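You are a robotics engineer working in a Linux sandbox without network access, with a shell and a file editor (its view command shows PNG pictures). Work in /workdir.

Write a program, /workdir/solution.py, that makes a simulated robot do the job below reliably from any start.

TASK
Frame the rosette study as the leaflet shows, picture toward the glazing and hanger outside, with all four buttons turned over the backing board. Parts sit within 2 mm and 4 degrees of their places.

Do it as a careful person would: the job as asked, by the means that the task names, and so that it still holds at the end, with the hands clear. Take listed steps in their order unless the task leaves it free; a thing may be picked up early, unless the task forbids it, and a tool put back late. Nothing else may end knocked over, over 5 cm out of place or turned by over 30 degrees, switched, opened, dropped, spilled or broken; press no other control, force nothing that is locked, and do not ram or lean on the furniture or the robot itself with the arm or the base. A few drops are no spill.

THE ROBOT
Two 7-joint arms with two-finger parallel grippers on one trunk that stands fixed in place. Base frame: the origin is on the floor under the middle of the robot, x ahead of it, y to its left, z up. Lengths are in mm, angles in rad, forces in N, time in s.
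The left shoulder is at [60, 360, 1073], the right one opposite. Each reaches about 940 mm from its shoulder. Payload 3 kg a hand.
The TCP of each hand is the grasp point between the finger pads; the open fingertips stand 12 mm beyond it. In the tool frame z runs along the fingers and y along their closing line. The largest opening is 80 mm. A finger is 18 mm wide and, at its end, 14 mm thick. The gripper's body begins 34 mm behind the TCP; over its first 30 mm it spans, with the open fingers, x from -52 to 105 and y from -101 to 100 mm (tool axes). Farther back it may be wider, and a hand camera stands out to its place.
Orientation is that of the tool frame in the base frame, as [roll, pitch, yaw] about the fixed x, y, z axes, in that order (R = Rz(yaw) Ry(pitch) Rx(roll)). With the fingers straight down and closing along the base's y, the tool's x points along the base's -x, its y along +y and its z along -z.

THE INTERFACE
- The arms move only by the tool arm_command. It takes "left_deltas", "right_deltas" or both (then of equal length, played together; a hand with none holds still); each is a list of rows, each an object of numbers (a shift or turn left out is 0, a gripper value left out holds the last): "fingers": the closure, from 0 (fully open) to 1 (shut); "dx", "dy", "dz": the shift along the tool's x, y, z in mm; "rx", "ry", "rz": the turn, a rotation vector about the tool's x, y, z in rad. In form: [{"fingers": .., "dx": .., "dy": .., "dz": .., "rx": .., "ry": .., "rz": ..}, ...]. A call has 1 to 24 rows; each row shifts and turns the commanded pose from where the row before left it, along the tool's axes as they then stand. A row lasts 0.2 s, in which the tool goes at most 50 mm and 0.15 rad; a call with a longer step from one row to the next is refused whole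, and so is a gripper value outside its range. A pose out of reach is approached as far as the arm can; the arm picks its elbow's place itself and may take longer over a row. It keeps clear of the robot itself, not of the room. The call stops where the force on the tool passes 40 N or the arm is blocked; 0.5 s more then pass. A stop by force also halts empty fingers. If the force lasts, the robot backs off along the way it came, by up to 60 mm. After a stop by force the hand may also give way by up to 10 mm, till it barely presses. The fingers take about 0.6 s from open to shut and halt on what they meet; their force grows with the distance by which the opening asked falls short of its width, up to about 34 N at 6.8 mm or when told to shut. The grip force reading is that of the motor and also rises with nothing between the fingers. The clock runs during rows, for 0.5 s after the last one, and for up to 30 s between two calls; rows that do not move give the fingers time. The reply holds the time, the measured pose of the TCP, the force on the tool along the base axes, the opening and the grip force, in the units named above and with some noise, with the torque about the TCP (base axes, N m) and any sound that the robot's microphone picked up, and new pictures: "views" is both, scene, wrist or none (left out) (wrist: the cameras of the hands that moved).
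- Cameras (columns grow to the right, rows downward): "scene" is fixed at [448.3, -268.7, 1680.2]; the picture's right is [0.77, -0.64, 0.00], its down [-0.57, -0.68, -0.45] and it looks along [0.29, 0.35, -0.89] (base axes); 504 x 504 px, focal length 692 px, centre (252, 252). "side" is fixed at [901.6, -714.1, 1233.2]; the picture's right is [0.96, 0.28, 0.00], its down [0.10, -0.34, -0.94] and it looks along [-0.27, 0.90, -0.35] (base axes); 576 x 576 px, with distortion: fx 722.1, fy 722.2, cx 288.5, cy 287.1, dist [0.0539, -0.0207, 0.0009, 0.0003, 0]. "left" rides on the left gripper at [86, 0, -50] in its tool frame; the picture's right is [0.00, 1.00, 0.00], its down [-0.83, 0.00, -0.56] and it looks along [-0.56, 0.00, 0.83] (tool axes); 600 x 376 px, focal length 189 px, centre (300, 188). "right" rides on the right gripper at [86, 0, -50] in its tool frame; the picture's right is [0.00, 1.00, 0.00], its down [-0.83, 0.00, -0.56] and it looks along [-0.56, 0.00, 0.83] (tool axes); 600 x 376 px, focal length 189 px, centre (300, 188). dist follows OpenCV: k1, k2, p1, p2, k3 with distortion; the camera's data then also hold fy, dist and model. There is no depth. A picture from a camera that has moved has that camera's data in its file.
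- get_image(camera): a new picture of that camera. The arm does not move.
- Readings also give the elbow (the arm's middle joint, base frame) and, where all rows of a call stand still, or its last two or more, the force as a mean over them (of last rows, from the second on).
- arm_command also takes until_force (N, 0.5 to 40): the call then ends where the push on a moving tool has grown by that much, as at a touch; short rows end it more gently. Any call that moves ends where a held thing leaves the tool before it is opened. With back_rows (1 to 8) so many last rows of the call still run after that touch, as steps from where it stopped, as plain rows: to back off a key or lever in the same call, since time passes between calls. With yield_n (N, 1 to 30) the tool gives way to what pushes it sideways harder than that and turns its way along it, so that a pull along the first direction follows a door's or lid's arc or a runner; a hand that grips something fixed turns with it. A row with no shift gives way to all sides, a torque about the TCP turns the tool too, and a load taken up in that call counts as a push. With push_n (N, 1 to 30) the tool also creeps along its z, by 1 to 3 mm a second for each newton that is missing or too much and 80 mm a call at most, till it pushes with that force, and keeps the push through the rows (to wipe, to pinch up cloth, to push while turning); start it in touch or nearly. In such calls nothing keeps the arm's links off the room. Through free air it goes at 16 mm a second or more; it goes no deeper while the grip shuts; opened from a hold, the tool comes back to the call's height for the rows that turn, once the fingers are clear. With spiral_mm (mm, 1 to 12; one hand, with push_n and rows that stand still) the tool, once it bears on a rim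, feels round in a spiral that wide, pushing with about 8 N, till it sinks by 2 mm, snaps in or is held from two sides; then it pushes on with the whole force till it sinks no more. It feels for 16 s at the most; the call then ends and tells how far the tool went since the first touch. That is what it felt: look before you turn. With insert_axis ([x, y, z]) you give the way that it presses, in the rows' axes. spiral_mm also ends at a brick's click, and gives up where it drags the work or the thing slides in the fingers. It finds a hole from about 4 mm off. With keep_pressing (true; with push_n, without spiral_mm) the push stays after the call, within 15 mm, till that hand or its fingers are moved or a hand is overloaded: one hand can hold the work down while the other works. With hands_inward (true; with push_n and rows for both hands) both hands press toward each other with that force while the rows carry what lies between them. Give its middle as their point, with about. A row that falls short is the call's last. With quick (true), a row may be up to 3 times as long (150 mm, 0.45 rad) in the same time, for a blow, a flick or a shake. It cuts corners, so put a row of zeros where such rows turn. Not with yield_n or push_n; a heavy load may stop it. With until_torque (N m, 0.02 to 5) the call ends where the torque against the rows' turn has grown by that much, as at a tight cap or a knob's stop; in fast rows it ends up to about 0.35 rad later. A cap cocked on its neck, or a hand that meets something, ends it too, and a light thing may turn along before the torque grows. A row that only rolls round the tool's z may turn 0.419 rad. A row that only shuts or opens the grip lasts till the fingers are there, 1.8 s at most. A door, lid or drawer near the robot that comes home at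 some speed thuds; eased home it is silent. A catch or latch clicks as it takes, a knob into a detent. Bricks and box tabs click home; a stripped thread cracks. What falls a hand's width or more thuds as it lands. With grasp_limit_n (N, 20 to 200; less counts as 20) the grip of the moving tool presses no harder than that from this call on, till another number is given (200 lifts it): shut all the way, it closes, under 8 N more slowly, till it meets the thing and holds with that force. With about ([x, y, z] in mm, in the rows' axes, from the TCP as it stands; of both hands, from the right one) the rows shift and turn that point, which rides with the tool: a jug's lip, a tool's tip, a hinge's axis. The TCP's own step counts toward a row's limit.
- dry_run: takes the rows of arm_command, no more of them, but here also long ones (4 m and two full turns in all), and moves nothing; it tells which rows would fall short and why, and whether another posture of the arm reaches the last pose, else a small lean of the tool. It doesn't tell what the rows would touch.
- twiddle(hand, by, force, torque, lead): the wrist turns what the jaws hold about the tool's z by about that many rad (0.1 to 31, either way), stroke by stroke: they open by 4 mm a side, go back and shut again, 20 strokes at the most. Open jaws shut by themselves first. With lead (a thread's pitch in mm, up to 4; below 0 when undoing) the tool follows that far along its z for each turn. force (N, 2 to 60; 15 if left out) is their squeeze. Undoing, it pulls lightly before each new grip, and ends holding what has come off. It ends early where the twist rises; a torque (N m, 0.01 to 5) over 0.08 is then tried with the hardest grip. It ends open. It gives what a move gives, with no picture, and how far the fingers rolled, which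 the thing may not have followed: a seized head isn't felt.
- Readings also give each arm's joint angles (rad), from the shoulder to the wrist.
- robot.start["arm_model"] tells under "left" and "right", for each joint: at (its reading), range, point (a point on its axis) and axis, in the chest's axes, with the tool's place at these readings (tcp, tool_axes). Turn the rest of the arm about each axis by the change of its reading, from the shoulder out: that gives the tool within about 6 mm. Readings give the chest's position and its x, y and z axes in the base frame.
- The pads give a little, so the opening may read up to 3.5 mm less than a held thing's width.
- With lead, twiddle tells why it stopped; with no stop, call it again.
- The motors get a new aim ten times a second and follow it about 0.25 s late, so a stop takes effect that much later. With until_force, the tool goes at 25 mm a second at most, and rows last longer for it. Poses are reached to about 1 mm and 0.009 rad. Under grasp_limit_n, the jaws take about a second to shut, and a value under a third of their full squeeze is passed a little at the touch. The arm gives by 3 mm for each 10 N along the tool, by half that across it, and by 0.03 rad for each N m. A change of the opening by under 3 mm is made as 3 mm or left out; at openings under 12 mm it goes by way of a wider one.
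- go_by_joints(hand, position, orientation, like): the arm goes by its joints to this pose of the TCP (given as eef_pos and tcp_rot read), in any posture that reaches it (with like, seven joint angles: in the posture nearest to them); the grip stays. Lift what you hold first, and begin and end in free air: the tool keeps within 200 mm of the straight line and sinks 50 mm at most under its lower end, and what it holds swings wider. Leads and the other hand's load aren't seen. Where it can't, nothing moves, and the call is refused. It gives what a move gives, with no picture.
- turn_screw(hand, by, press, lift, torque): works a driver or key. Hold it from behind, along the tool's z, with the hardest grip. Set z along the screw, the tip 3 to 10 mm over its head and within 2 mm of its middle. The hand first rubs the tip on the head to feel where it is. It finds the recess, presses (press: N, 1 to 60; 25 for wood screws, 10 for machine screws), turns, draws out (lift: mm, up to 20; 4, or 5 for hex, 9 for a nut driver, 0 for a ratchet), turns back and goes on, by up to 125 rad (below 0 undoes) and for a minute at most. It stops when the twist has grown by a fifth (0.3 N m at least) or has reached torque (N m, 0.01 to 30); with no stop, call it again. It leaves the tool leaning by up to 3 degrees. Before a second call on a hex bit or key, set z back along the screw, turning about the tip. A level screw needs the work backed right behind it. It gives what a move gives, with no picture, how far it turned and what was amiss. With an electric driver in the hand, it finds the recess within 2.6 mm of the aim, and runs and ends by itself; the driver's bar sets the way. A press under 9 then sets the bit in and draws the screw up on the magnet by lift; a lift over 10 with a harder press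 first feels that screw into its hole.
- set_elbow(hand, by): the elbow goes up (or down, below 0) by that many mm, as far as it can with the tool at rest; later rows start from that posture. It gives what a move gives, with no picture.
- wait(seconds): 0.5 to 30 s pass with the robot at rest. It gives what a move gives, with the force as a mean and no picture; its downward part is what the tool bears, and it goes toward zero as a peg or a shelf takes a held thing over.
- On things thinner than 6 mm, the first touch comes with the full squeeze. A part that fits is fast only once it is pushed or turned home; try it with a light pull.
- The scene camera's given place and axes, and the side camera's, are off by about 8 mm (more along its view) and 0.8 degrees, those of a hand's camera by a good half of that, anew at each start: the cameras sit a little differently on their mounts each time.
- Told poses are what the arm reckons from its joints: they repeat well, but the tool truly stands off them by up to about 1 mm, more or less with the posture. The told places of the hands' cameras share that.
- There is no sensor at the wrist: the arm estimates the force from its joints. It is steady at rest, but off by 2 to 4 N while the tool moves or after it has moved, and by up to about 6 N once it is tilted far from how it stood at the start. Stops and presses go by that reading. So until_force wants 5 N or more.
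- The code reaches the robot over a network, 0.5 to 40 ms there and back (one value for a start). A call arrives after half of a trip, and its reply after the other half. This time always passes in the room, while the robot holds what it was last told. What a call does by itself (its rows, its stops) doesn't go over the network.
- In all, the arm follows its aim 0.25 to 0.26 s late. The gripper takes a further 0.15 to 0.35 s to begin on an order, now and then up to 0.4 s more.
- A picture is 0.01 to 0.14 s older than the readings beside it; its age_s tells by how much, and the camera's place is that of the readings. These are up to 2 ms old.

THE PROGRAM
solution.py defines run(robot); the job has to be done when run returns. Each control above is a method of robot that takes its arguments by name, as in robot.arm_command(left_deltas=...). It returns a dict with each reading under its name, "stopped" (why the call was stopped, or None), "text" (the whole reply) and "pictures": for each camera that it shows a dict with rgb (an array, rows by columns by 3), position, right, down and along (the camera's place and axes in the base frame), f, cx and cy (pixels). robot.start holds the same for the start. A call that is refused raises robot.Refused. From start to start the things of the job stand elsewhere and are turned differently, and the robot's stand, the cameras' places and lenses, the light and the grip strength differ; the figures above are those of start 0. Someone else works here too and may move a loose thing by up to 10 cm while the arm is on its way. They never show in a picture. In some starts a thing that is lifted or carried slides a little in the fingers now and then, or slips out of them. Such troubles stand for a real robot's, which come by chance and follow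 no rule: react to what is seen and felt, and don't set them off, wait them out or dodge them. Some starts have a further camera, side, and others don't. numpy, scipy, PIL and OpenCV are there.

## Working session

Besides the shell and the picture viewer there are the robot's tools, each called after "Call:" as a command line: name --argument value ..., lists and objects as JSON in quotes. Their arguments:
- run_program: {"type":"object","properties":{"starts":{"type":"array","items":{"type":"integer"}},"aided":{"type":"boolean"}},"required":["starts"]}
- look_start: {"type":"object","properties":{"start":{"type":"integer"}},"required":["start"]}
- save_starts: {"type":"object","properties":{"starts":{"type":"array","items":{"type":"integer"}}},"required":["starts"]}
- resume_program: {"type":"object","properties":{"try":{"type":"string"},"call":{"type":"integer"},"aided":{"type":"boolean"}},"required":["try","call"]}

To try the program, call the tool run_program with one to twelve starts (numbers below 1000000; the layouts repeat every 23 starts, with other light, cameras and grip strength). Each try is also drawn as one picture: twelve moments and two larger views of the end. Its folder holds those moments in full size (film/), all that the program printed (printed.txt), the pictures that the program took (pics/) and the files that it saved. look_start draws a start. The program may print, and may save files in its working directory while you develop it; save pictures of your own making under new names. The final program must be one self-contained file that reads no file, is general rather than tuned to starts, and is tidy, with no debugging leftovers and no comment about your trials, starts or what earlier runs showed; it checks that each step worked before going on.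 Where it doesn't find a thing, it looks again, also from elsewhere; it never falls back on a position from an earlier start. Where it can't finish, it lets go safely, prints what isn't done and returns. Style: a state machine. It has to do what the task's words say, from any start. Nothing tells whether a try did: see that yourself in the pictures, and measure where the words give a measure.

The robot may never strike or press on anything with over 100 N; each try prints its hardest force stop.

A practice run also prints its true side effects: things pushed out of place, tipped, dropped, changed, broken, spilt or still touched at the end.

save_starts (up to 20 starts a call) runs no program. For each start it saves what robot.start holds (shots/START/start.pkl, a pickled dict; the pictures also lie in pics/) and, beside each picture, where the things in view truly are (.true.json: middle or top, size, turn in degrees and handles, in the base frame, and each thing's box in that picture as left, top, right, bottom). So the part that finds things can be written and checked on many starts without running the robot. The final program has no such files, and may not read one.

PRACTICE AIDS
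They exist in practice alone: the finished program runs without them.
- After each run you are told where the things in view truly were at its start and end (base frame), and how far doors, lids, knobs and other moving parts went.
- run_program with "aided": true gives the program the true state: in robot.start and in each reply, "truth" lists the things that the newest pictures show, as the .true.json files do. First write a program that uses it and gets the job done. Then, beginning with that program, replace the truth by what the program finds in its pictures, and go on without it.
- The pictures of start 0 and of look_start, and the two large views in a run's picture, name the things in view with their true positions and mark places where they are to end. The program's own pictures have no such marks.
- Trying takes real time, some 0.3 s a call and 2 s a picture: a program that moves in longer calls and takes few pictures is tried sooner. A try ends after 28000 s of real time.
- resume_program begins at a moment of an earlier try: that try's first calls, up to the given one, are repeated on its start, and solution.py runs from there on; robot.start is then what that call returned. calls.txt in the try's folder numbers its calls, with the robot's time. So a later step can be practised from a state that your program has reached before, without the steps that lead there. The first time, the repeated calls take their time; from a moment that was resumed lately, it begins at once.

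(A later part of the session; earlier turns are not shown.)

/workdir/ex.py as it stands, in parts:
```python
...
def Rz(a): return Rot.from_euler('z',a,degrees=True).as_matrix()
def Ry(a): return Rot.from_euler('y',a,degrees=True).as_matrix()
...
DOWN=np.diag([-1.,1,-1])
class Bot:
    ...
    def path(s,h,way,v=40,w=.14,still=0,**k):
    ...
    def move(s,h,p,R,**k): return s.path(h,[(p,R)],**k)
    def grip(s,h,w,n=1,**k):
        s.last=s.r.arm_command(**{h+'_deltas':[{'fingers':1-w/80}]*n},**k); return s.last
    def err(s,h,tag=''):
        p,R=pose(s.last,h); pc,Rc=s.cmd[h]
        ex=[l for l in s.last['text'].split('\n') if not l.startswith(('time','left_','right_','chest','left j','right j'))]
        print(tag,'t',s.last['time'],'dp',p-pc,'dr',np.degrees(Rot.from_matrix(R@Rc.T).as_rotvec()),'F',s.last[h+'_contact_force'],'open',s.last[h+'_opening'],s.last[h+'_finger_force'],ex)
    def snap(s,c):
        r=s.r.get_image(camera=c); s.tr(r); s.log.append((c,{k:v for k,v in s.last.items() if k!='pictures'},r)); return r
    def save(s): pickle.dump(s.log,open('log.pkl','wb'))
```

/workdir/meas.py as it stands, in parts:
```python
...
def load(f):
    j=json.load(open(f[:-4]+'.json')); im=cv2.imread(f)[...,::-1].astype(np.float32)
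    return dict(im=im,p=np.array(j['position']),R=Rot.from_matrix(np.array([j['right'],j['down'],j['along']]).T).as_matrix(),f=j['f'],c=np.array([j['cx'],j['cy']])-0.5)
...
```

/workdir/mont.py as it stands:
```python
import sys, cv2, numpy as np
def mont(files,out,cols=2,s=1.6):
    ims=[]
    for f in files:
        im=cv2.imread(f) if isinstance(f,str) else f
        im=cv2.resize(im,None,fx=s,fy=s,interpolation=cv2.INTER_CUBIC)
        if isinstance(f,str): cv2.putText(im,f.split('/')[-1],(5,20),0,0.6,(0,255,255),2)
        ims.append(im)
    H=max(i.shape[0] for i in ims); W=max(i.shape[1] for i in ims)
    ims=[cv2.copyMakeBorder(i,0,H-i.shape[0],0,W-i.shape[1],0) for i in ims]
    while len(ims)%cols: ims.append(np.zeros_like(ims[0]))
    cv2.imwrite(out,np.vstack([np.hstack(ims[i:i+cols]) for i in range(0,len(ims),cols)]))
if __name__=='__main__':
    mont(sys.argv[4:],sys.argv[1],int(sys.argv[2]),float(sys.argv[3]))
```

```bash
cd /workdir && cat solution.py; cat runs/007_start39/out.txt | cut -c1-400 | head -40; echo; cat runs/006_start16/solution.py; grep -h "STOP\|NOTE" runs/00[3-7]*/out.txt runs/00[3-7]*/printed.txt | cut -c1-500 | head
```

```text
import sys; sys.path.insert(0,'/workdir')
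from ex import *
Z=np.array([0,0,1.])
def run(robot):
    sys.stdout=open('out.txt','w',buffering=1)
    b=Bot(robot); h='right'
    b.move('left',[450,450,1100],DOWN)
    def tool(u,tau):
        f=np.cross(u,Z); t=np.radians(tau); z=-(Z*np.cos(t)+f*np.sin(t)); return np.array([u,np.cross(z,u),z]).T
    def fr():
        b.snap(h); t=b.T['picture frame']; print('   ',t['centre'],t['yaw'],[b.T[n+' turn button']['now'] for n in('right','back','left','front')])
        return np.array(t['centre'])+Z*9,Rz(t['yaw'])
    fc,Rf=fr(); R=tool(Rf[:,0],0); b.move(h,fc+Z*100,R)
    b.grip(h,0)
    for k,a in ((0,88),(3,66)):
        fc,Rf=fr()
        Rb=Rf@Rz(90*k); o,tn=Rb[:,0],Rb[:,1]; pv=fc+o*a; R=tool(Rf[:,0],0)
        ho,ht=(9,14) if k%2==0 else (14,9)
        def at(ang,back=1.5):
            a=np.radians(ang); e=tn*np.cos(a)-o*np.sin(a); n=o*np.cos(a)+tn*np.sin(a)
            return pv+e*14+n*back+o*ho+tn*ht+Z*(12+4),R
        p=at(0,6)[0]; b.move(h,p+Z*30,R); b.move(h,p,R,v=10); b.err(h)
        b.path(h,[at(x) for x in range(0,46,9)],v=3); b.err(h,'push'); fr()
        b.path(h,[at(x) for x in range(54,91,9)],v=3); b.err(h,'push'); fr()
        p=at(90,5)[0]; b.path(h,[(p,R),(p+Z*60,R)])
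    for k,a in ((2,88),(1,66)):
        fc,Rf=fr()
        Rb=Rf@Rz(90*k); o,tn=Rb[:,0],Rb[:,1]; pv=fc+o*a; R=tool(tn if k==2 else -tn,0)
        def at(ang): return pv+Rz(ang)@tn*13+Z*(12+3.5),Rz(ang)@R
        p=at(0)[0]; b.path(h,[(p+Z*30,R,16)]); b.move(h,p,R,v=10); b.grip(h,0); b.err(h,'pinch'); fr()
        b.path(h,[at(x) for x in range(0,46,9)],w=.08); b.err(h,'twist'); fr()
        b.path(h,[at(x) for x in range(54,91,9)],w=.08); b.err(h,'twist'); fr()
        b.path(h,[at(100)],w=.08); b.err(h,'twist'); fr()
        b.grip(h,16); p,R=b.cmd[h]; b.move(h,p+Z*60,R)
    fc,Rf=fr(); R=tool(Rf[:,0],0); b.grip(h,0)
    for q in ([88,40],[88,-40],[0,0]):
        p=fc+Rf@[*q,0]; b.move(h,p+Z*30,R,still=2); b.err(h); z=b.last[h+'_eef_pos'][2]
        b.move(h,p-Z*12,R,v=2,until_force=6); print(b.last['right_eef_pos'],b.last['right_contact_force']); b.last=robot.wait(seconds=.5); print(b.last['right_eef_pos'],b.last['right_contact_force']); b.move(h,p+Z*40,R); b.err(h)
    b.save()
    [507.0, 163.0, 769.0] -88.0 [0.0, 0.0, 0.0, 0.0]
    [507.0, 163.0, 769.0] -88.0 [0.0, 0.0, 0.0, 0.0]
 t 9.3 dp [-0.78  0.46 -0.7 ] dr [-0.24  0.2   0.05] F [-1.6, 0.4, 1.1] open 0.0 20.0 []
push t 11.2 dp [-0.72 -0.76 -0.3 ] dr [-0.18  0.2   0.22] F [-0.8, -1.0, -0.7] open 0.0 19.7 []
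    [504.0, 172.0, 769.0] -88.0 [0.0, 0.0, 0.0, 0.0]
push t 12.8 dp [-0.89  0.11 -0.2 ] dr [-0.18  0.09  0.11] F [1.2, -0.6, -1.2] open 0.0 19.9 []
    [501.0, 179.0, 769.0] -90.0 [0.0, 0.0, 0.0, 0.0]
    [501.0, 179.0, 769.0] -90.0 [0.0, 0.0, 0.0, 0.0]
 t 17.4 dp [-0.5 -0.9 -0.8] dr [-0.11 -0.03  0.22] F [0.4, -0.7, 0.3] open 0.0 19.9 []
push t 19.3 dp [-0.24 -0.94  0.  ] dr [-0.11 -0.03  0.22] F [-1.7, -0.2, -0.7] open 0.0 20.1 []
    [511.0, 180.0, 769.0] -89.0 [0.0, 0.0, 0.0, 0.0]
push t 21.0 dp [-0.2 -1.1  0.2] dr [-0.11 -0.03  0.22] F [-1.2, -0.6, -0.6] open 0.0 20.0 []
    [516.0, 183.0, 769.0] -90.0 [0.0, 0.0, 0.0, 0.0]
    [516.0, 183.0, 769.0] -90.0 [0.0, 0.0, 0.0, 0.0]
pinch t 29.1 dp [-0.4 -0.5  0.3] dr [-0.21  0.23 -0.03] F [-2.0, 0.1, -0.3] open 2.5 25.8 []
    [516.0, 183.0, 769.0] -90.0 [0.0, 0.0, 0.1, 0.0]
twist t 31.8 dp [-1.11 -0.11  0.3 ] dr [-0.23  0.1   0.01] F [-1.4, 1.7, 0.0] open 2.5 26.0 []
    [522.0, 183.0, 769.0] -86.0 [0.0, 0.0, 41.1, 0.0]
twist t 34.4 dp [-0.2  0.   0.3] dr [-0.11  0.09  0.22] F [-3.8, -0.4, -0.1] open 2.5 25.9 []
    [531.0, 185.0, 769.0] -80.0 [0.0, 0.0, 79.8, 0.0]
twist t 35.5 dp [-0.26 -0.2   0.2 ] dr [-0.02  0.09  0.19] F [-1.2, -0.5, -0.1] open 2.5 26.1 []
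    [536.0, 186.0, 769.0] -77.0 [0.0, 0.0, 86.9, 0.0]
    [536.0, 186.0, 769.0] -77.0 [0.0, 0.0, 86.9, 0.0]
pinch t 41.5 dp [-0.88 -0.11 -0.2 ] dr [-0.13  0.06 -0.12] F [-1.3, -0.4, -0.2] open 2.7 26.1 []
    [535.0, 186.0, 769.0] -77.0 [0.0, -0.0, 86.9, 0.0]
twist t 44.3 dp [-1.18  0.36 -0.2 ] dr [-0.12 -0.26 -0.31] F [-2.0, 0.6, 0.7] open 2.7 26.1 []
    [545.0, 163.0, 769.0] -55.0 [0.0, 22.2, 86.9, 0.0]
twist t 46.9 dp [-0.14  0.28  0.  ] dr [-0.11  0.09  0.01] F [-1.9, -0.5, 0.7] open 2.7 26.0 []
    [555.0, 153.0, 769.0] -44.0 [0.0, 56.1, 86.9, 0.0]
twist t 48.0 dp [-0.34  0.73 -0.1 ] dr [-0.08 -0.04 -0.31] F [-1.4, 0.5, -1.5] open 2.7 25.7 []
    [559.0, 150.0, 769.0] -39.0 [0.0, 61.1, 86.9, 0.0]
    [559.0, 150.0, 769.0] -38.0 [0.0, 61.1, 86.9, 0.0]
 t 53.7 dp [-0.37  0.46 -0.5 ] dr [0.14 0.03 0.3 ] F [0.4, -0.2, 0.2] open 0.0 19.8 []
NOTE ["stopped in row 10 (right hand): the force on the tool changed by as much as was asked; the commanded pose now lies on the row's line, as far along as the tool got"] ['stopped', 'text', 'time', "right joints allow a turn about the tool's z of", 'chest position', 'chest axes', 'stopped in row 10 (right hand)', 'truth', 'pictures']
STOP stopped in row 10 (right hand): the force on the tool changed by as much as was asked; the commanded pose now lies on the row's line, as far along as the tool got
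[652.9, 127.8, 791.2] [-0.6, 0.0, 0.2]
[652.7, 127.9, 791.2] [-0.7, -0.1, -0.1]
 t 58.2 dp [-0.57 -0.34  0.8 ] dr [-0.23  0.04 -0.22] F [-2.5, 0.0, 0.1] open 0.0 20.4 []
 t 59.8 dp [-0.62  0.1   0.7 ] dr [-0.23  0.04 -0.22] F [-1.1, 0.6, -1.1] open 0.0 20.4 []
NOTE ["stopped in row 12 (right hand): the force on the tool changed by as much as was asked; the commanded pose now lies on the row's line, as far along as the tool got"] ['stopped', 'text', 'time', "right joints allow a turn about the tool's z of", 'chest position', 'chest axes', 'stopped in row 12 (right hand)', 'truth', 'pictures']

import sys; sys.path.insert(0,'/workdir')
from ex import *
Z=np.array([0,0,1.])
def run(robot):
    sys.stdout=open('out.txt','w',buffering=1)
    b=Bot(robot); h='right'
    fc=np.array([506.7,163.2,778.]); Rf=Rz(-88.35); uf,df=Rf[:,0],Rf[:,1]
    Rr=Rz(-79); u,d=Rr[:,0],Rr[:,1]; rc=np.array([555,-133,768.])
    R=Rz(-70)@DOWN@Ry(-25); al=R@np.array([-.56,0,.83]); b.move('left',fc+[0,0,30]-al*400-R@[86,0,-50],R)
    def tool(u,tau):
        f=np.cross(u,Z); t=np.radians(tau); z=-(Z*np.cos(t)+f*np.sin(t)); return np.array([u,np.cross(z,u),z]).T
    depth=10.5
    for name,top,t in[('glazing pane',-56.8,2),('window mount',-17.6,2.5),('rosette study',15.2,2),('backing board',51.2,3)]:
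        R=tool(u,0); g=rc+d*(top-3)+u*33+Z*100
        b.path(h,[(g+Z*140,R,18)]); b.move(h,g+Z*50,R,still=2); b.snap(h)
        b.move(h,g,R,v=15,still=2)
        b.grip(h,0)
        b.move(h,g+Z*130,R,v=20)
        wall=fc+df*54-Z*depth
        R=tool(uf,20); p=wall-df*(2+t/2)+uf*33-R[:,2]*100+Z*(t/2*.34)
        b.move(h,p+Z*130,R); b.move(h,p+Z*25,R,still=2); b.err(h,'hover'); b.snap(h); b.snap('left'); print(b.T[name], p+Z*25+R@[-33,0,47])
        b.move(h,p+Z*.5,R,v=4,still=2); b.err(h,'stand'); b.snap(h); print(b.T[name])
        b.grip(h,80); b.err(h,'open'); b.snap(h); print(b.T[name])
        def lean(th,tau,c,L=106):
            R=tool(uf,tau); a=np.radians(th); q=wall+uf*33-df*(t*np.cos(a)+L*np.sin(a))+Z*L*np.cos(a)
            return q-R@[0,40,12-c],R
        the=np.degrees(np.arccos((depth+2+2.4+7)/106))
        b.path(h,[lean(45+(the-45)*k,20-10*k,10-3*k,106.5-k) for k in np.linspace(0,1,12)],v=6); b.err(h,'low'); b.snap(h); print(b.T[name])
        p,R=b.cmd[h]; b.move(h,p-df*10,R,v=1); b.err(h,'off'); b.snap(h); b.snap('left'); print(b.T[name],b.T['picture frame'])
        b.move(h,p+Z*80,R,still=2); b.snap(h); b.move(h,p+Z*200,R)
    b.grip(h,0)
    for k,(a,nm) in enumerate(zip((88,66,88,66),('right','back','left','front'))):
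        Rb=Rf@Rz(90*k); o,tn=Rb[:,0],Rb[:,1]; pv=fc+o*a; R=tool(uf,0)
        ho,ht=(9,14) if k%2==0 else (14,9)
        def at(ang,back=1.5):
            a=np.radians(ang); e=tn*np.cos(a)-o*np.sin(a); n=o*np.cos(a)+tn*np.sin(a)
            return pv+e*13+n*back+o*ho+tn*ht+Z*(12+4),R
        p=at(0,6)[0]; b.move(h,p+Z*30,R); b.move(h,p,R,v=10)
        b.path(h,[at(x) for x in range(0,46,9)],v=3); b.err(h,nm); b.snap('left'); print(b.T[nm+' turn button']['now'],b.T['picture frame'])
        b.path(h,[at(x) for x in range(54,91,9)],v=3); b.err(h,nm); b.snap('left'); print(b.T[nm+' turn button']['now'],b.T['picture frame'])
        p=at(90,5)[0]; b.path(h,[(p,R),(p+Z*30,R)])
    b.move(h,fc+Z*100+uf*30,R,still=2); b.snap(h)
    b.path(h,[(rc+Z*200,tool(u,0),40)]); R=tool(u,0); g=rc+d*79+Z*60
    b.move(h,g+Z*50,R,still=2); b.snap(h); b.move(h,g,R,v=10); b.grip(h,0); b.err(h,'rack grip')
    b.move(h,g-d*30,R,v=4,until_force=15); b.err(h,'pulled'); b.grip(h,40); b.move(h,b.cmd[h][0]+Z*100,R,still=2); b.snap(h); print(b.T['framing rack'])
    b.save()
NOTE ["stopped in row 10 (right hand): the force on the tool changed by as much as was asked; the commanded pose now lies on the row's line, as far along as the tool got"] ['stopped', 'text', 'time', "right joints allow a turn about the tool's z of", 'chest position', 'chest axes', 'stopped in row 10 (right hand)', 'truth', 'pictures']
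STOP stopped in row 10 (right hand): the force on the tool changed by as much as was asked; the commanded pose now lies on the row's line, as far along as the tool got
NOTE ["stopped in row 12 (right hand): the force on the tool changed by as much as was asked; the commanded pose now lies on the row's line, as far along as the tool got"] ['stopped', 'text', 'time', "right joints allow a turn about the tool's z of", 'chest position', 'chest axes', 'stopped in row 12 (right hand)', 'truth', 'pictures']
STOP stopped in row 12 (right hand): the force on the tool changed by as much as was asked; the commanded pose now lies on the row's line, as far along as the tool got
NOTE ["stopped in row 21 (right hand): the force on the tool changed by as much as was asked; the commanded pose now lies on the row's line, as far along as the tool got"] ['stopped', 'text', 'time', "right joints allow a turn about the tool's z of", 'chest position', 'chest axes', 'stopped in row 21 (right hand)', 'truth', 'pictures']
STOP stopped in row 21 (right hand): the force on the tool changed by as much as was asked; the commanded pose now lies on the row's line, as far along as the tool got
```

```bash
cd /workdir && cat > solution.py <<'E'
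import sys; sys.path.insert(0,'/workdir')
from ex import *
Z=np.array([0,0,1.])
def run(robot):
    sys.stdout=open('out.txt','w',buffering=1)
    b=Bot(robot); h='right'
    b.move('left',[450,450,1100],DOWN)
    def tool(u,tau):
        f=np.cross(u,Z); t=np.radians(tau); z=-(Z*np.cos(t)+f*np.sin(t)); return np.array([u,np.cross(z,u),z]).T
    def fr():
        b.snap(h); t=b.T['picture frame']; print('   ',t['centre'],t['yaw'],t['tilt'],[b.T[n+' turn button']['now'] for n in('right','back','left','front')],b.last[h+'_ft_torque'])
        return np.array(t['centre'])+Z*9,Rz(t['yaw'])
    fc,Rf=fr(); R=tool(Rf[:,1]*-1,0); b.move(h,fc+Z*100,R)
    for press,d in((2.5,[-20,0,0]),(5,[-10,20,0])):
        fc,Rf=fr(); p=fc+Rf@[0,-66,12.4]; b.move(h,p+Z*20,R); b.move(h,p-Z*press,R,v=4); b.err(h,'press')
        b.move(h,p-Z*press+d,R,v=5); b.err(h,'dragged'); b.move(h,p+Z*50+d,R); fr()
    for k,a,press in ((2,88,3),(1,66,5),(3,66,3),(0,88,5)):
        fc,Rf=fr()
        Rb=Rf@Rz(90*k); o,tn=Rb[:,0],Rb[:,1]; pv=fc+o*a; R=tool(tn if k==2 else -tn,0)
        def at(ang,dz=0): return pv+Rz(ang)@tn*13+Z*(12+3.5-dz),Rz(ang)@R
        p=at(0)[0]; b.path(h,[(p+Z*30,R,16)]); b.move(h,p,R,v=10); b.grip(h,0); b.err(h,'pinch')
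        b.path(h,[at(0,press)],v=2); b.err(h,'press')
        b.path(h,[at(x,press) for x in range(0,91,9)],w=.16*.9); b.err(h,'twist'); fr()
        if k<3: b.path(h,[at(100,press)],w=.08); b.err(h,'twist'); fr()
        b.path(h,[at(100 if k<3 else 90,0)])
        b.grip(h,16); p,R=b.cmd[h]; b.move(h,p+Z*60,R); b.err(h)
    fr()
    t=b.T['framing rack']; print(t); rc=np.array([*t['centre'][:2],760]); Rr=Rz(t['yaw'])
    R=Rr@Rz(90)@DOWN@Ry(-25); p=rc+Rr@[40,-80,33]
    b.move(h,b.cmd[h][0]+Z*150,R); b.path(h,[(p-R[:,2]*200,R,40)]); b.move(h,p-R[:,2]*40,R,still=2); b.snap(h); b.snap('scene');b.move(h,p,R,v=8); b.err(h); b.grip(h,0); b.err(h,'rack'); b.snap(h); print(b.T['framing rack'])
    b.move(h,p+[-50,-30,0],R,v=8); b.err(h,'pulled'); b.grip(h,40); b.move(h,b.cmd[h][0]-R[:,2]*200,R,still=2); b.snap(h); print(b.T['framing rack']); print([b.T[n]['tilt'] for n in('glazing pane','window mount','rosette study','backing board')])
    print(b.last['text'])
    b.save()
E
```

```text
(no output)
```

Call:
run_program --starts '[39]' --aided true

```text
start 39: the program ran to its end; ended at 78 s after 74 calls; force stops 0; side effects: none; picture: runs/008_start39/film.png
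truly, at the start (base frame, mm): picture frame middle [507.0, 163.0, 769.0], turned -88.0 degrees; glazing pane middle [497.0, -145.0, 821.0], turned -79.0 degrees; window mount middle [533.0, -137.0, 821.0], turned -79.0 degrees; rosette study middle [567.0, -131.0, 821.0], turned -79.0 degrees; backing board middle [603.0, -123.0, 821.0], turned -79.0 degrees; back turn button middle [572.0, 175.0, 782.0], turned to 0.0 degrees (shut 0.0, open 90.0); right turn button middle [519.0, 75.0, 782.0], turned to 0.0 degrees (shut 0.0, open 90.0); front turn button middle [441.0, 151.0, 782.0], turned to 0.0 degrees (shut 0.0, open 90.0); left turn button middle [494.0, 251.0, 782.0], turned to 0.0 degrees (shut 0.0, open 90.0); framing leaflet middle [762.0, 191.0, 893.0], turned -88.0 degrees; blank sheet middle [530.0, -360.0, 760.0], its own corners [[449.0, -283.0, 761.0], [461.0, -448.0, 761.0], [611.0, -437.0, 761.0], [599.0, -272.0, 761.0]], 100% lying open; framing rack middle [555.0, -133.0, 797.0], turned -79.0 degrees; paper towel middle [770.0, -295.0, 760.0], its own corners [[717.0, -214.0, 761.0], [690.0, -351.0, 760.0], [823.0, -377.0, 760.0], [849.0, -239.0, 761.0]], 100% lying open; mixing flap middle [790.0, -365.0, 772.0], turned to 180.0 degrees (shut 0.0, open 180.0); bronze pan middle [861.0, -275.0, 767.0], turned -90.0 degrees; copper pan middle [861.0, -291.0, 767.0], turned -90.0 degrees
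truly, at the end (base frame, mm): picture frame middle [491.0, 177.0, 769.0], turned -82.0 degrees; glazing pane middle [497.0, -145.0, 821.0], turned -79.0 degrees; window mount middle [533.0, -137.0, 821.0], turned -79.0 degrees; rosette study middle [567.0, -131.0, 821.0], turned -79.0 degrees; backing board middle [603.0, -123.0, 821.0], turned -79.0 degrees; left turn button middle [481.0, 255.0, 782.0], turned to 98.7 degrees (shut 0.0, open 90.0); front turn button middle [431.0, 159.0, 782.0], turned to 25.0 degrees (shut 0.0, open 90.0); back turn button middle [546.0, 183.0, 782.0], turned to 98.4 degrees (shut 0.0, open 90.0); right turn button middle [512.0, 91.0, 782.0], turned to 0.0 degrees (shut 0.0, open 90.0); brush drawer middle [596.0, 240.0, 648.0], slid to 0.0 (shut 0.0, open 300.0); framing leaflet middle [762.0, 191.0, 893.0], turned -88.0 degrees
truly, parts that move: back turn button turns from 0 (shut) to 90 (open) degrees: 0 at the start, 0 to 98.4 on the way, 98.4 at the end; right turn button turns from 0 (shut) to 90 (open) degrees: 0 at the start, 0 to 0 on the way, 0 at the end; front turn button turns from 0 (shut) to 90 (open) degrees: 0 at the start, 0 to 25 on the way, 25 at the end; left turn button turns from 0 (shut) to 90 (open) degrees: 0 at the start, 0 to 98.7 on the way, 98.7 at the end; mixing flap turns from 0 (shut) to 180 (open) degrees: 180 at the start, 180 to 180 on the way, 180 at the end; brush drawer slides from 0 (shut) to 300 (open) mm: 0 at the start, 0 to 0 on the way, 0 at the end
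```

```bash
cd /workdir && cut -c1-260 runs/008*/out.txt
```

```text
    [507.0, 163.0, 769.0] -88.0 0 [0.0, 0.0, 0.0, 0.0] [0.0, 0.19, -0.05]
    [507.0, 163.0, 769.0] -88.0 0 [0.0, 0.0, 0.0, 0.0] [0.13, 0.21, -0.15]
press t 8.2 dp [-0.94 -0.1   2.1 ] dr [-0.02 -0.12 -0.02] F [-1.1, -1.4, 5.3] open 79.8 0.1 []
dragged t 9.7 dp [0.06 0.   2.6 ] dr [ 0.04 -0.29 -0.08] F [2.7, 0.8, 4.4] open 80.0 0.0 []
    [497.0, 164.0, 769.0] -88.0 0 [0.0, 0.0, 0.0, 0.0] [-0.09, 0.12, -0.04]
    [497.0, 164.0, 769.0] -88.0 0 [0.0, 0.0, 0.0, 0.0] [-0.09, 0.12, -0.04]
press t 13.5 dp [-0.54  0.7   4.8 ] dr [-0.02 -0.12 -0.02] F [-1.5, -2.6, 12.2] open 79.8 0.0 []
dragged t 15.0 dp [1.66 0.5  4.7 ] dr [-0.01 -0.29 -0.08] F [2.7, -3.5, 11.5] open 79.8 0.1 []
    [491.0, 173.0, 769.0] -88.0 0 [0.0, 0.0, 0.0, 0.0] [0.05, 0.11, -0.04]
    [491.0, 173.0, 769.0] -88.0 0 [0.0, 0.0, 0.0, 0.0] [0.05, 0.11, -0.04]
pinch t 19.6 dp [-1.04 -0.39 -0.7 ] dr [-0.02 -0.   -0.02] F [0.0, -0.4, 0.7] open 2.5 26.2 []
press t 20.5 dp [-1.04 -0.29  2.3 ] dr [-0.02 -0.   -0.02] F [-1.5, -2.9, 5.6] open 2.5 25.9 []
twist t 25.2 dp [-0.58  0.25  2.2 ] dr [ 0.24 -0.2   0.17] F [-3.0, -2.5, 4.4] open 2.5 25.8 []
    [492.0, 174.0, 769.0] -87.0 0 [0.0, 0.0, 89.0, 0.0] [0.1, -0.02, -0.04]
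twist t 26.4 dp [-0.43  0.37  2.2 ] dr [ 0.13 -0.07 -0.04] F [-2.4, -3.0, 4.7] open 2.5 26.4 []
    [492.0, 174.0, 769.0] -87.0 0 [0.0, 0.0, 98.6, 0.0] [0.07, -0.12, 0.02]
 t 29.0 dp [-1.53 -0.23 -0.3 ] dr [ 0.13 -0.07  0.08] F [0.1, -0.9, -1.6] open 15.5 0.1 []
    [492.0, 174.0, 769.0] -87.0 0 [0.0, 0.0, 98.7, 0.0] [-0.01, 0.19, 0.04]
pinch t 32.6 dp [-0.73  0.36 -0.9 ] dr [-0.11 -0.03  0.2 ] F [-0.9, -0.6, -0.2] open 2.7 25.9 []
press t 33.7 dp [-0.53  0.56  4.  ] dr [ 0.   -0.02  0.2 ] F [-3.9, -4.0, 8.6] open 2.7 26.3 []
twist t 38.5 dp [-0.23  1.13  4.1 ] dr [ 0.22 -0.22 -0.36] F [-2.3, 1.3, 7.8] open 2.7 26.2 []
    [492.0, 174.0, 769.0] -86.0 0 [0.0, 88.1, 98.7, 0.0] [-0.29, -0.11, -0.15]
twist t 39.6 dp [-0.24  1.07  4.2 ] dr [ 0.06 -0.1  -0.22] F [-1.0, 3.7, 7.6] open 2.7 26.1 []
    [492.0, 174.0, 769.0] -86.0 0 [0.0, 98.4, 98.7, 0.0] [0.0, 0.29, -0.16]
 t 42.2 dp [-0.64 -0.73 -1.4 ] dr [-0.06 -0.13  0.01] F [-0.9, -0.1, -2.3] open 15.8 0.0 []
    [492.0, 172.0, 769.0] -86.0 0 [0.0, 98.4, 98.7, 0.0] [0.19, 0.11, -0.13]
pinch t 47.4 dp [-0.67 -0.93 -1.  ] dr [ 0.01 -0.09  0.14] F [0.6, 0.0, 0.7] open 2.7 25.7 []
press t 48.4 dp [-0.67 -0.93  2.  ] dr [ 0.01 -0.09  0.14] F [-0.8, -2.5, 7.4] open 2.7 26.4 []
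NOTE ['right hand out of reach, approached as far as the arm can: row 9 (row 9: joint 7 at its end (1 is at the shoulder); short by 1.0 mm and 0.087 rad)'] ['stopped', 'text', 'time', 'right hand out of reach, approached as far as the arm can', "right joints a
twist t 50.7 dp [ -6.93 -11.1    2.1 ] dr [  0.17   0.12 -61.22] F [-3.9, -1.2, 5.4] open 2.7 25.1 ['right hand out of reach, approached as far as the arm can: row 9 (row 9: joint 7 at its end (1 is at the shoulder); short by 1.0 mm and 0.087 rad)']
    [490.0, 178.0, 769.0] -82.0 0 [0.0, 98.4, 98.7, 25.0] [0.13, -0.07, -0.1]
 t 53.4 dp [ -5.93 -12.1   -0.3 ] dr [  0.05   0.18 -61.22] F [-0.5, -0.8, -1.2] open 15.8 0.1 []
    [491.0, 177.0, 769.0] -82.0 0 [0.0, 98.4, 98.7, 25.0] [0.13, 0.17, -0.12]
NOTE ['right hand out of reach, approached as far as the arm can: row 3 (row 3: joint 7 at its end (1 is at the shoulder); short by 19.0 mm and 0.017 rad)'] ['stopped', 'text', 'time', 'right hand out of reach, approached as far as the arm can', "right joints 
pinch t 57.0 dp [-106.72  -23.47    4.9 ] dr [  0.18  -0.27 -62.29] F [-0.6, 0.1, 0.0] open 0.0 20.1 []
press t 58.1 dp [-106.72  -23.27    5.  ] dr [  0.18  -0.27 -62.29] F [-1.3, -0.2, 1.3] open 0.0 20.8 []
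NOTE ['right hand out of reach, approached as far as the arm can: row 2 (row 2: joint 7 at its end (1 is at the shoulder); short by 1.0 mm and 0.07 rad)'] ['stopped', 'text', 'time', 'right hand out of reach, approached as far as the arm can', "right joints al
twist t 59.0 dp [-92.04 -34.33   5.1 ] dr [   0.42   -0.08 -152.29] F [-0.5, -0.4, 0.1] open 0.0 21.0 ['right hand out of reach, approached as far as the arm can: row 2 (row 2: joint 7 at its end (1 is at the shoulder); short by 1.0 mm and 0.07 rad)']
    [491.0, 177.0, 769.0] -82.0 0 [0.0, 98.4, 98.7, 25.0] [0.16, 0.04, -0.11]
NOTE ['right hand out of reach, approached as far as the arm can: row 1 (row 1: joint 7 at its end (1 is at the shoulder); short by 1.0 mm and 0.052 rad)'] ['stopped', 'text', 'time', 'right hand out of reach, approached as far as the arm can', "right joints a
twist t 59.8 dp [-89.73 -33.92   5.  ] dr [   0.45   -0.05 -162.29] F [-0.6, -0.4, 0.4] open 0.0 20.1 ['right hand out of reach, approached as far as the arm can: row 1 (row 1: joint 7 at its end (1 is at the shoulder); short by 1.0 mm and 0.052 rad)']
    [491.0, 177.0, 769.0] -82.0 0 [0.0, 98.4, 98.7, 25.0] [0.16, 0.02, -0.11]
 t 62.7 dp [-88.43 -35.42   5.3 ] dr [  -0.03    0.17 -162.81] F [-0.9, -0.1, -1.2] open 16.0 0.0 []
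    [491.0, 177.0, 769.0] -82.0 0 [0.0, 98.4, 98.7, 25.0] [-0.01, 0.02, -0.13]
{'name': 'framing rack', 'centre': [555.0, -133.0, 797.0], 'size': [130.0, 164.0, 75.0], 'yaw': -79.0, 'tilt': 0, 'foot_top_z': [760.0, 835.0]}
NOTE ['right hand out of reach, approached as far as the arm can: row 6 (row 6: the arm is stretched; short by 23.0 mm and 0.0 rad)'] ['stopped', 'text', 'time', 'right hand out of reach, approached as far as the arm can', "right joints allow a turn about the 
 t 71.9 dp [-149.    406.73   16.4 ] dr [   0.07   -0.1  -162.37] F [0.4, -1.3, -0.5] open 39.9 0.0 []
rack t 73.0 dp [-149.    406.53   17.2 ] dr [   0.07   -0.1  -162.37] F [-1.2, -0.1, -0.6] open 0.0 20.5 []
{'name': 'framing rack', 'centre': [555.0, -133.0, 797.0], 'size': [130.0, 164.0, 75.0], 'yaw': -79.0, 'tilt': 0, 'foot_top_z': [760.0, 835.0]}
pulled t 75.1 dp [-60.8  480.53  17.5 ] dr [  -0.09   -0.16 -162.37] F [-1.1, -1.3, -0.2] open 0.0 20.8 []
NOTE ['right hand out of reach, approached as far as the arm can: row 3 (row 3: the arm is stretched; short by 39.0 mm and 0.0 rad)'] ['stopped', 'text', 'time', 'right hand out of reach, approached as far as the arm can', "right joints allow a turn about the 
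{'name': 'framing rack', 'centre': [555.0, -133.0, 797.0], 'size': [130.0, 164.0, 75.0], 'yaw': -79.0, 'tilt': 0, 'foot_top_z': [760.0, 835.0]}
[93, 95, 93, 93]
time: 78.2
left_eef_pos: [449.8, 449.9, 1100.3]
left_tcp_rot: [3.14, 0.0, -3.142]
left_contact_force: [1.3, 0.0, 1.5]
left_ft_torque: [0.08, 0.2, 0.12]
left_opening: 80.0
left_finger_force: 0.1
left_joint angles: [0.051, -0.492, -0.248, 2.473, -0.129, 1.15, -0.117]
left_elbow: [-17.9, 384.0, 1389.0]
right_eef_pos: [402.7, 279.2, 884.0]
right_tcp_rot: [3.142, 0.435, 0.499]
right_contact_force: [0.0, -0.5, -0.7]
right_ft_torque: [0.15, 0.17, 0.15]
right_opening: 39.9
right_finger_force: 0.1
right_joint angles: [0.775, 1.435, 1.152, 0.435, -0.857, 1.862, -2.436]
right_elbow: [234.1, -84.1, 1083.3]
right hand out of reach, approached as far as the arm can: row 3 (row 3: the arm is stretched; short by 39.0 mm and 0.0 rad)
right joints allow a turn about the tool's z of: [4.538, -1.222]
chest position: [-0.0, 0.0, 1072.9]
chest axes: [[1.0, 0.0, 0.0], [0.0, 1.0, 0.0], [0.0, 0.0, 1.0]]
```

```bash
cd /workdir
cat > t3.py <<'E'
import pickle,sys
from dbg import *
import mont
ims=[]
for run in('005','006'):
    log=pickle.load(open(f'runs/{run}_start16/log.pkl','rb'))
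    print(run,[(i,c,round(st['right_opening']),round(st['right_eef_pos'][2])) for i,(c,st,r) in enumerate(log)][:14])
log=pickle.load(open(f'runs/006_start16/log.pkl','rb'))
for i in (1,2,4,9,10,12):
    c,st,r=log[i]; im=r['pictures'][c]['rgb'][...,::-1]
    if c=='left': im=cv2.resize(im[100:250,180:420],(600,376),interpolation=cv2.INTER_CUBIC)
    ims.append(im.copy())
mont.mont(ims,'v/a.jpg',3,1.05)
E
python3 t3.py
```

```text
005 [(0, 'right', 18, 918), (1, 'right', 18, 868), (2, 'right', 2, 868), (3, 'right', 2, 998), (4, 'right', 2, 887), (5, 'left', 2, 887), (6, 'right', 2, 862), (7, 'left', 2, 862), (8, 'right', 80, 862), (9, 'left', 80, 862), (10, 'right', 79, 802), (11, 'left', 79, 802), (12, 'right', 79, 802), (13, 'left', 79, 802)]
006 [(0, 'right', 18, 918), (1, 'right', 2, 887), (2, 'left', 2, 887), (3, 'right', 2, 871), (4, 'right', 80, 871), (5, 'right', 80, 801), (6, 'right', 80, 801), (7, 'left', 80, 801), (8, 'right', 80, 882), (9, 'right', 18, 918), (10, 'right', 2, 888), (11, 'left', 2, 888), (12, 'right', 2, 864), (13, 'right', 80, 863)]
```

View /workdir/v/a.jpg

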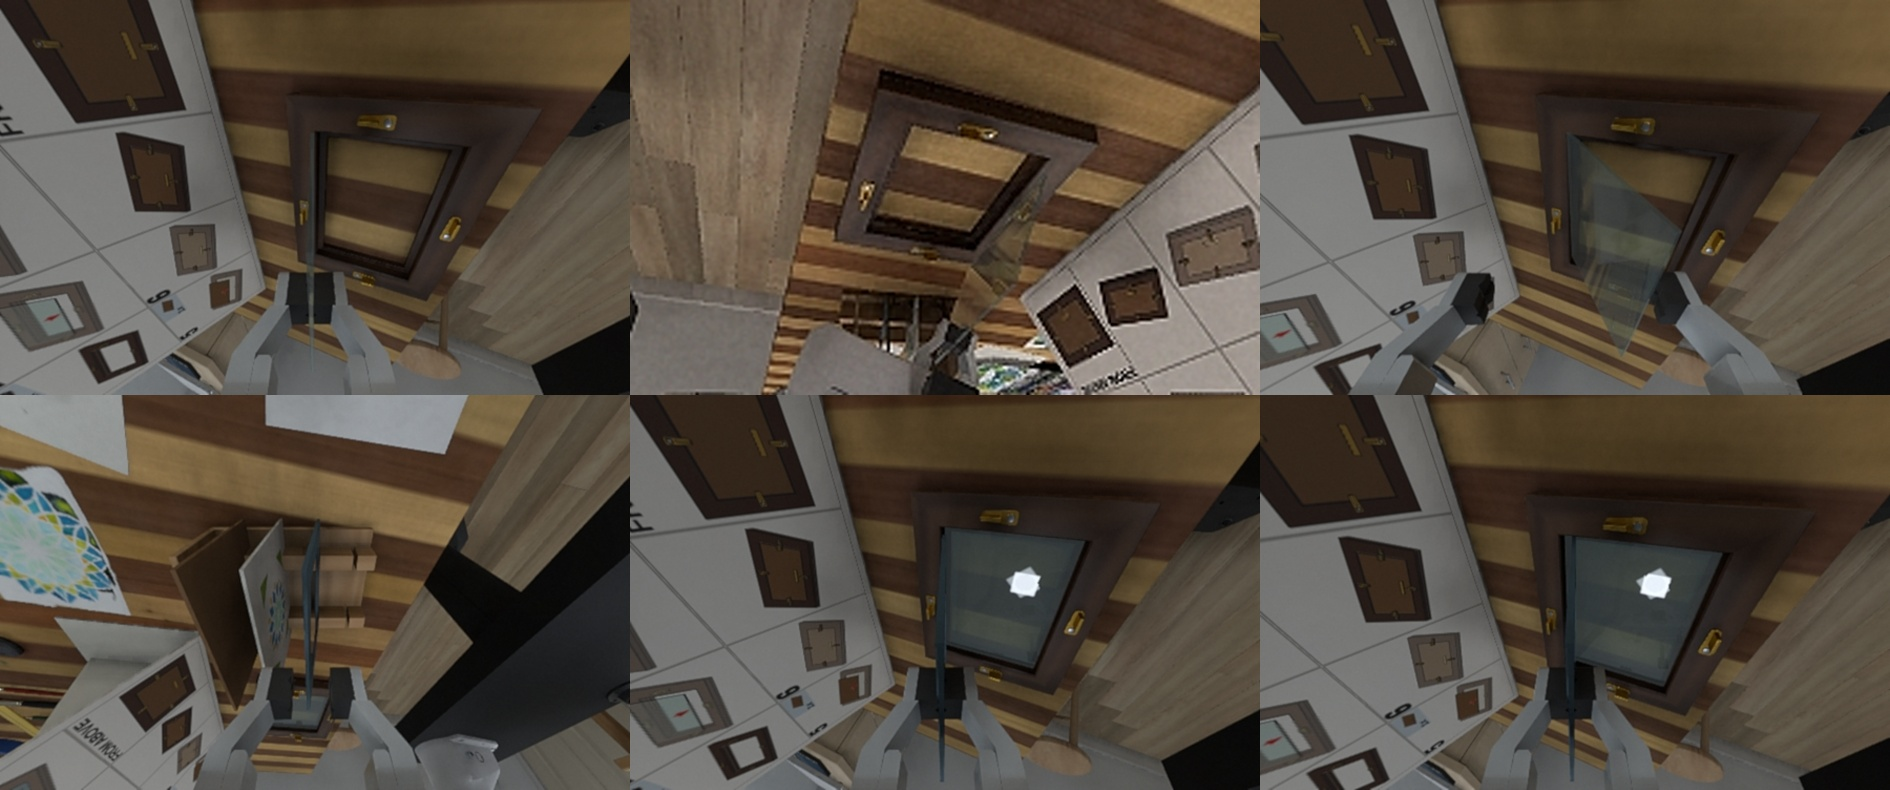

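```bash
cd /workdir
python3 mont.py v/a.jpg 4 0.75 shots/{0,3,5,9}/pics/*left.png shots/{0,3,10,9}/pics/*right.png $(ls shots/*/pics/*side.png | head -4); python3 - <<'E'
import pickle,numpy as np
for h in('left','right'):
    a=np.array([pickle.load(open(f'shots/{i}/start.pkl','rb'))[h+'_eef_pos'] for i in range(40)]); print(h,a.min(0),a.max(0))
s=pickle.load(open('shots/0/start.pkl','rb')); print(s['arm_model']['right']); print(s.keys())
E
```

```text
left [ 407.6  -80.2 1005.7] [ 664.1  321.7 1108.4]
right [ 351.6 -545.1 1003.2] [ 630.  -147.5 1100.7]
{'at': [0.09146, 0.06615, 0.00611, 2.11342, -0.0007, 0.96272, 0.09826], 'range': [[-2.86234, 2.86234], [-1.72788, 1.72788], [-2.86234, 2.86234], [0.10472, 3.03687], [-2.86234, 2.86234], [-0.57596, 3.12414], [-3.64774, 2.07694]], 'point': [[60.0, -360.0, 0.0], [60.0, -360.0, 0.0], [80.8, -358.1, 315.3], [162.7, -350.1, 309.9], [523.2, -314.7, 157.9], [523.2, -314.7, 157.9], [610.7, -306.1, 50.9]], 'axis': [[0.0, 0.0, 1.0], [-0.0914, 0.9958, 0.0], [0.0658, 0.006, 0.9978], [-0.0975, 0.9952, 0.0004], [0.8164, 0.0802, -0.5719], [-0.0979, 0.9952, -0.0002], [-0.0006, -0.0003, -1.0]], 'slides': [False, False, False, False, False, False, False], 'tcp': [610.6, -306.1, -49.1], 'tool_axes': [[-1.0, 0.0002, 0.0006], [0.0002, 1.0, -0.0003], [-0.0006, -0.0003, -1.0]]}
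dict_keys(['stopped', 'text', 'time', 'left_eef_pos', 'left_tcp_rot', 'left_contact_force', 'left_ft_torque', 'left_opening', 'left_finger_force', 'left_joint angles', 'left_elbow', 'right_eef_pos', 'right_tcp_rot', 'right_contact_force', 'right_ft_torque', 'right_opening', 'right_finger_force', 'right_joint angles', 'right_elbow', 'chest position', 'chest axes', 'pictures', 'arm_model'])
```

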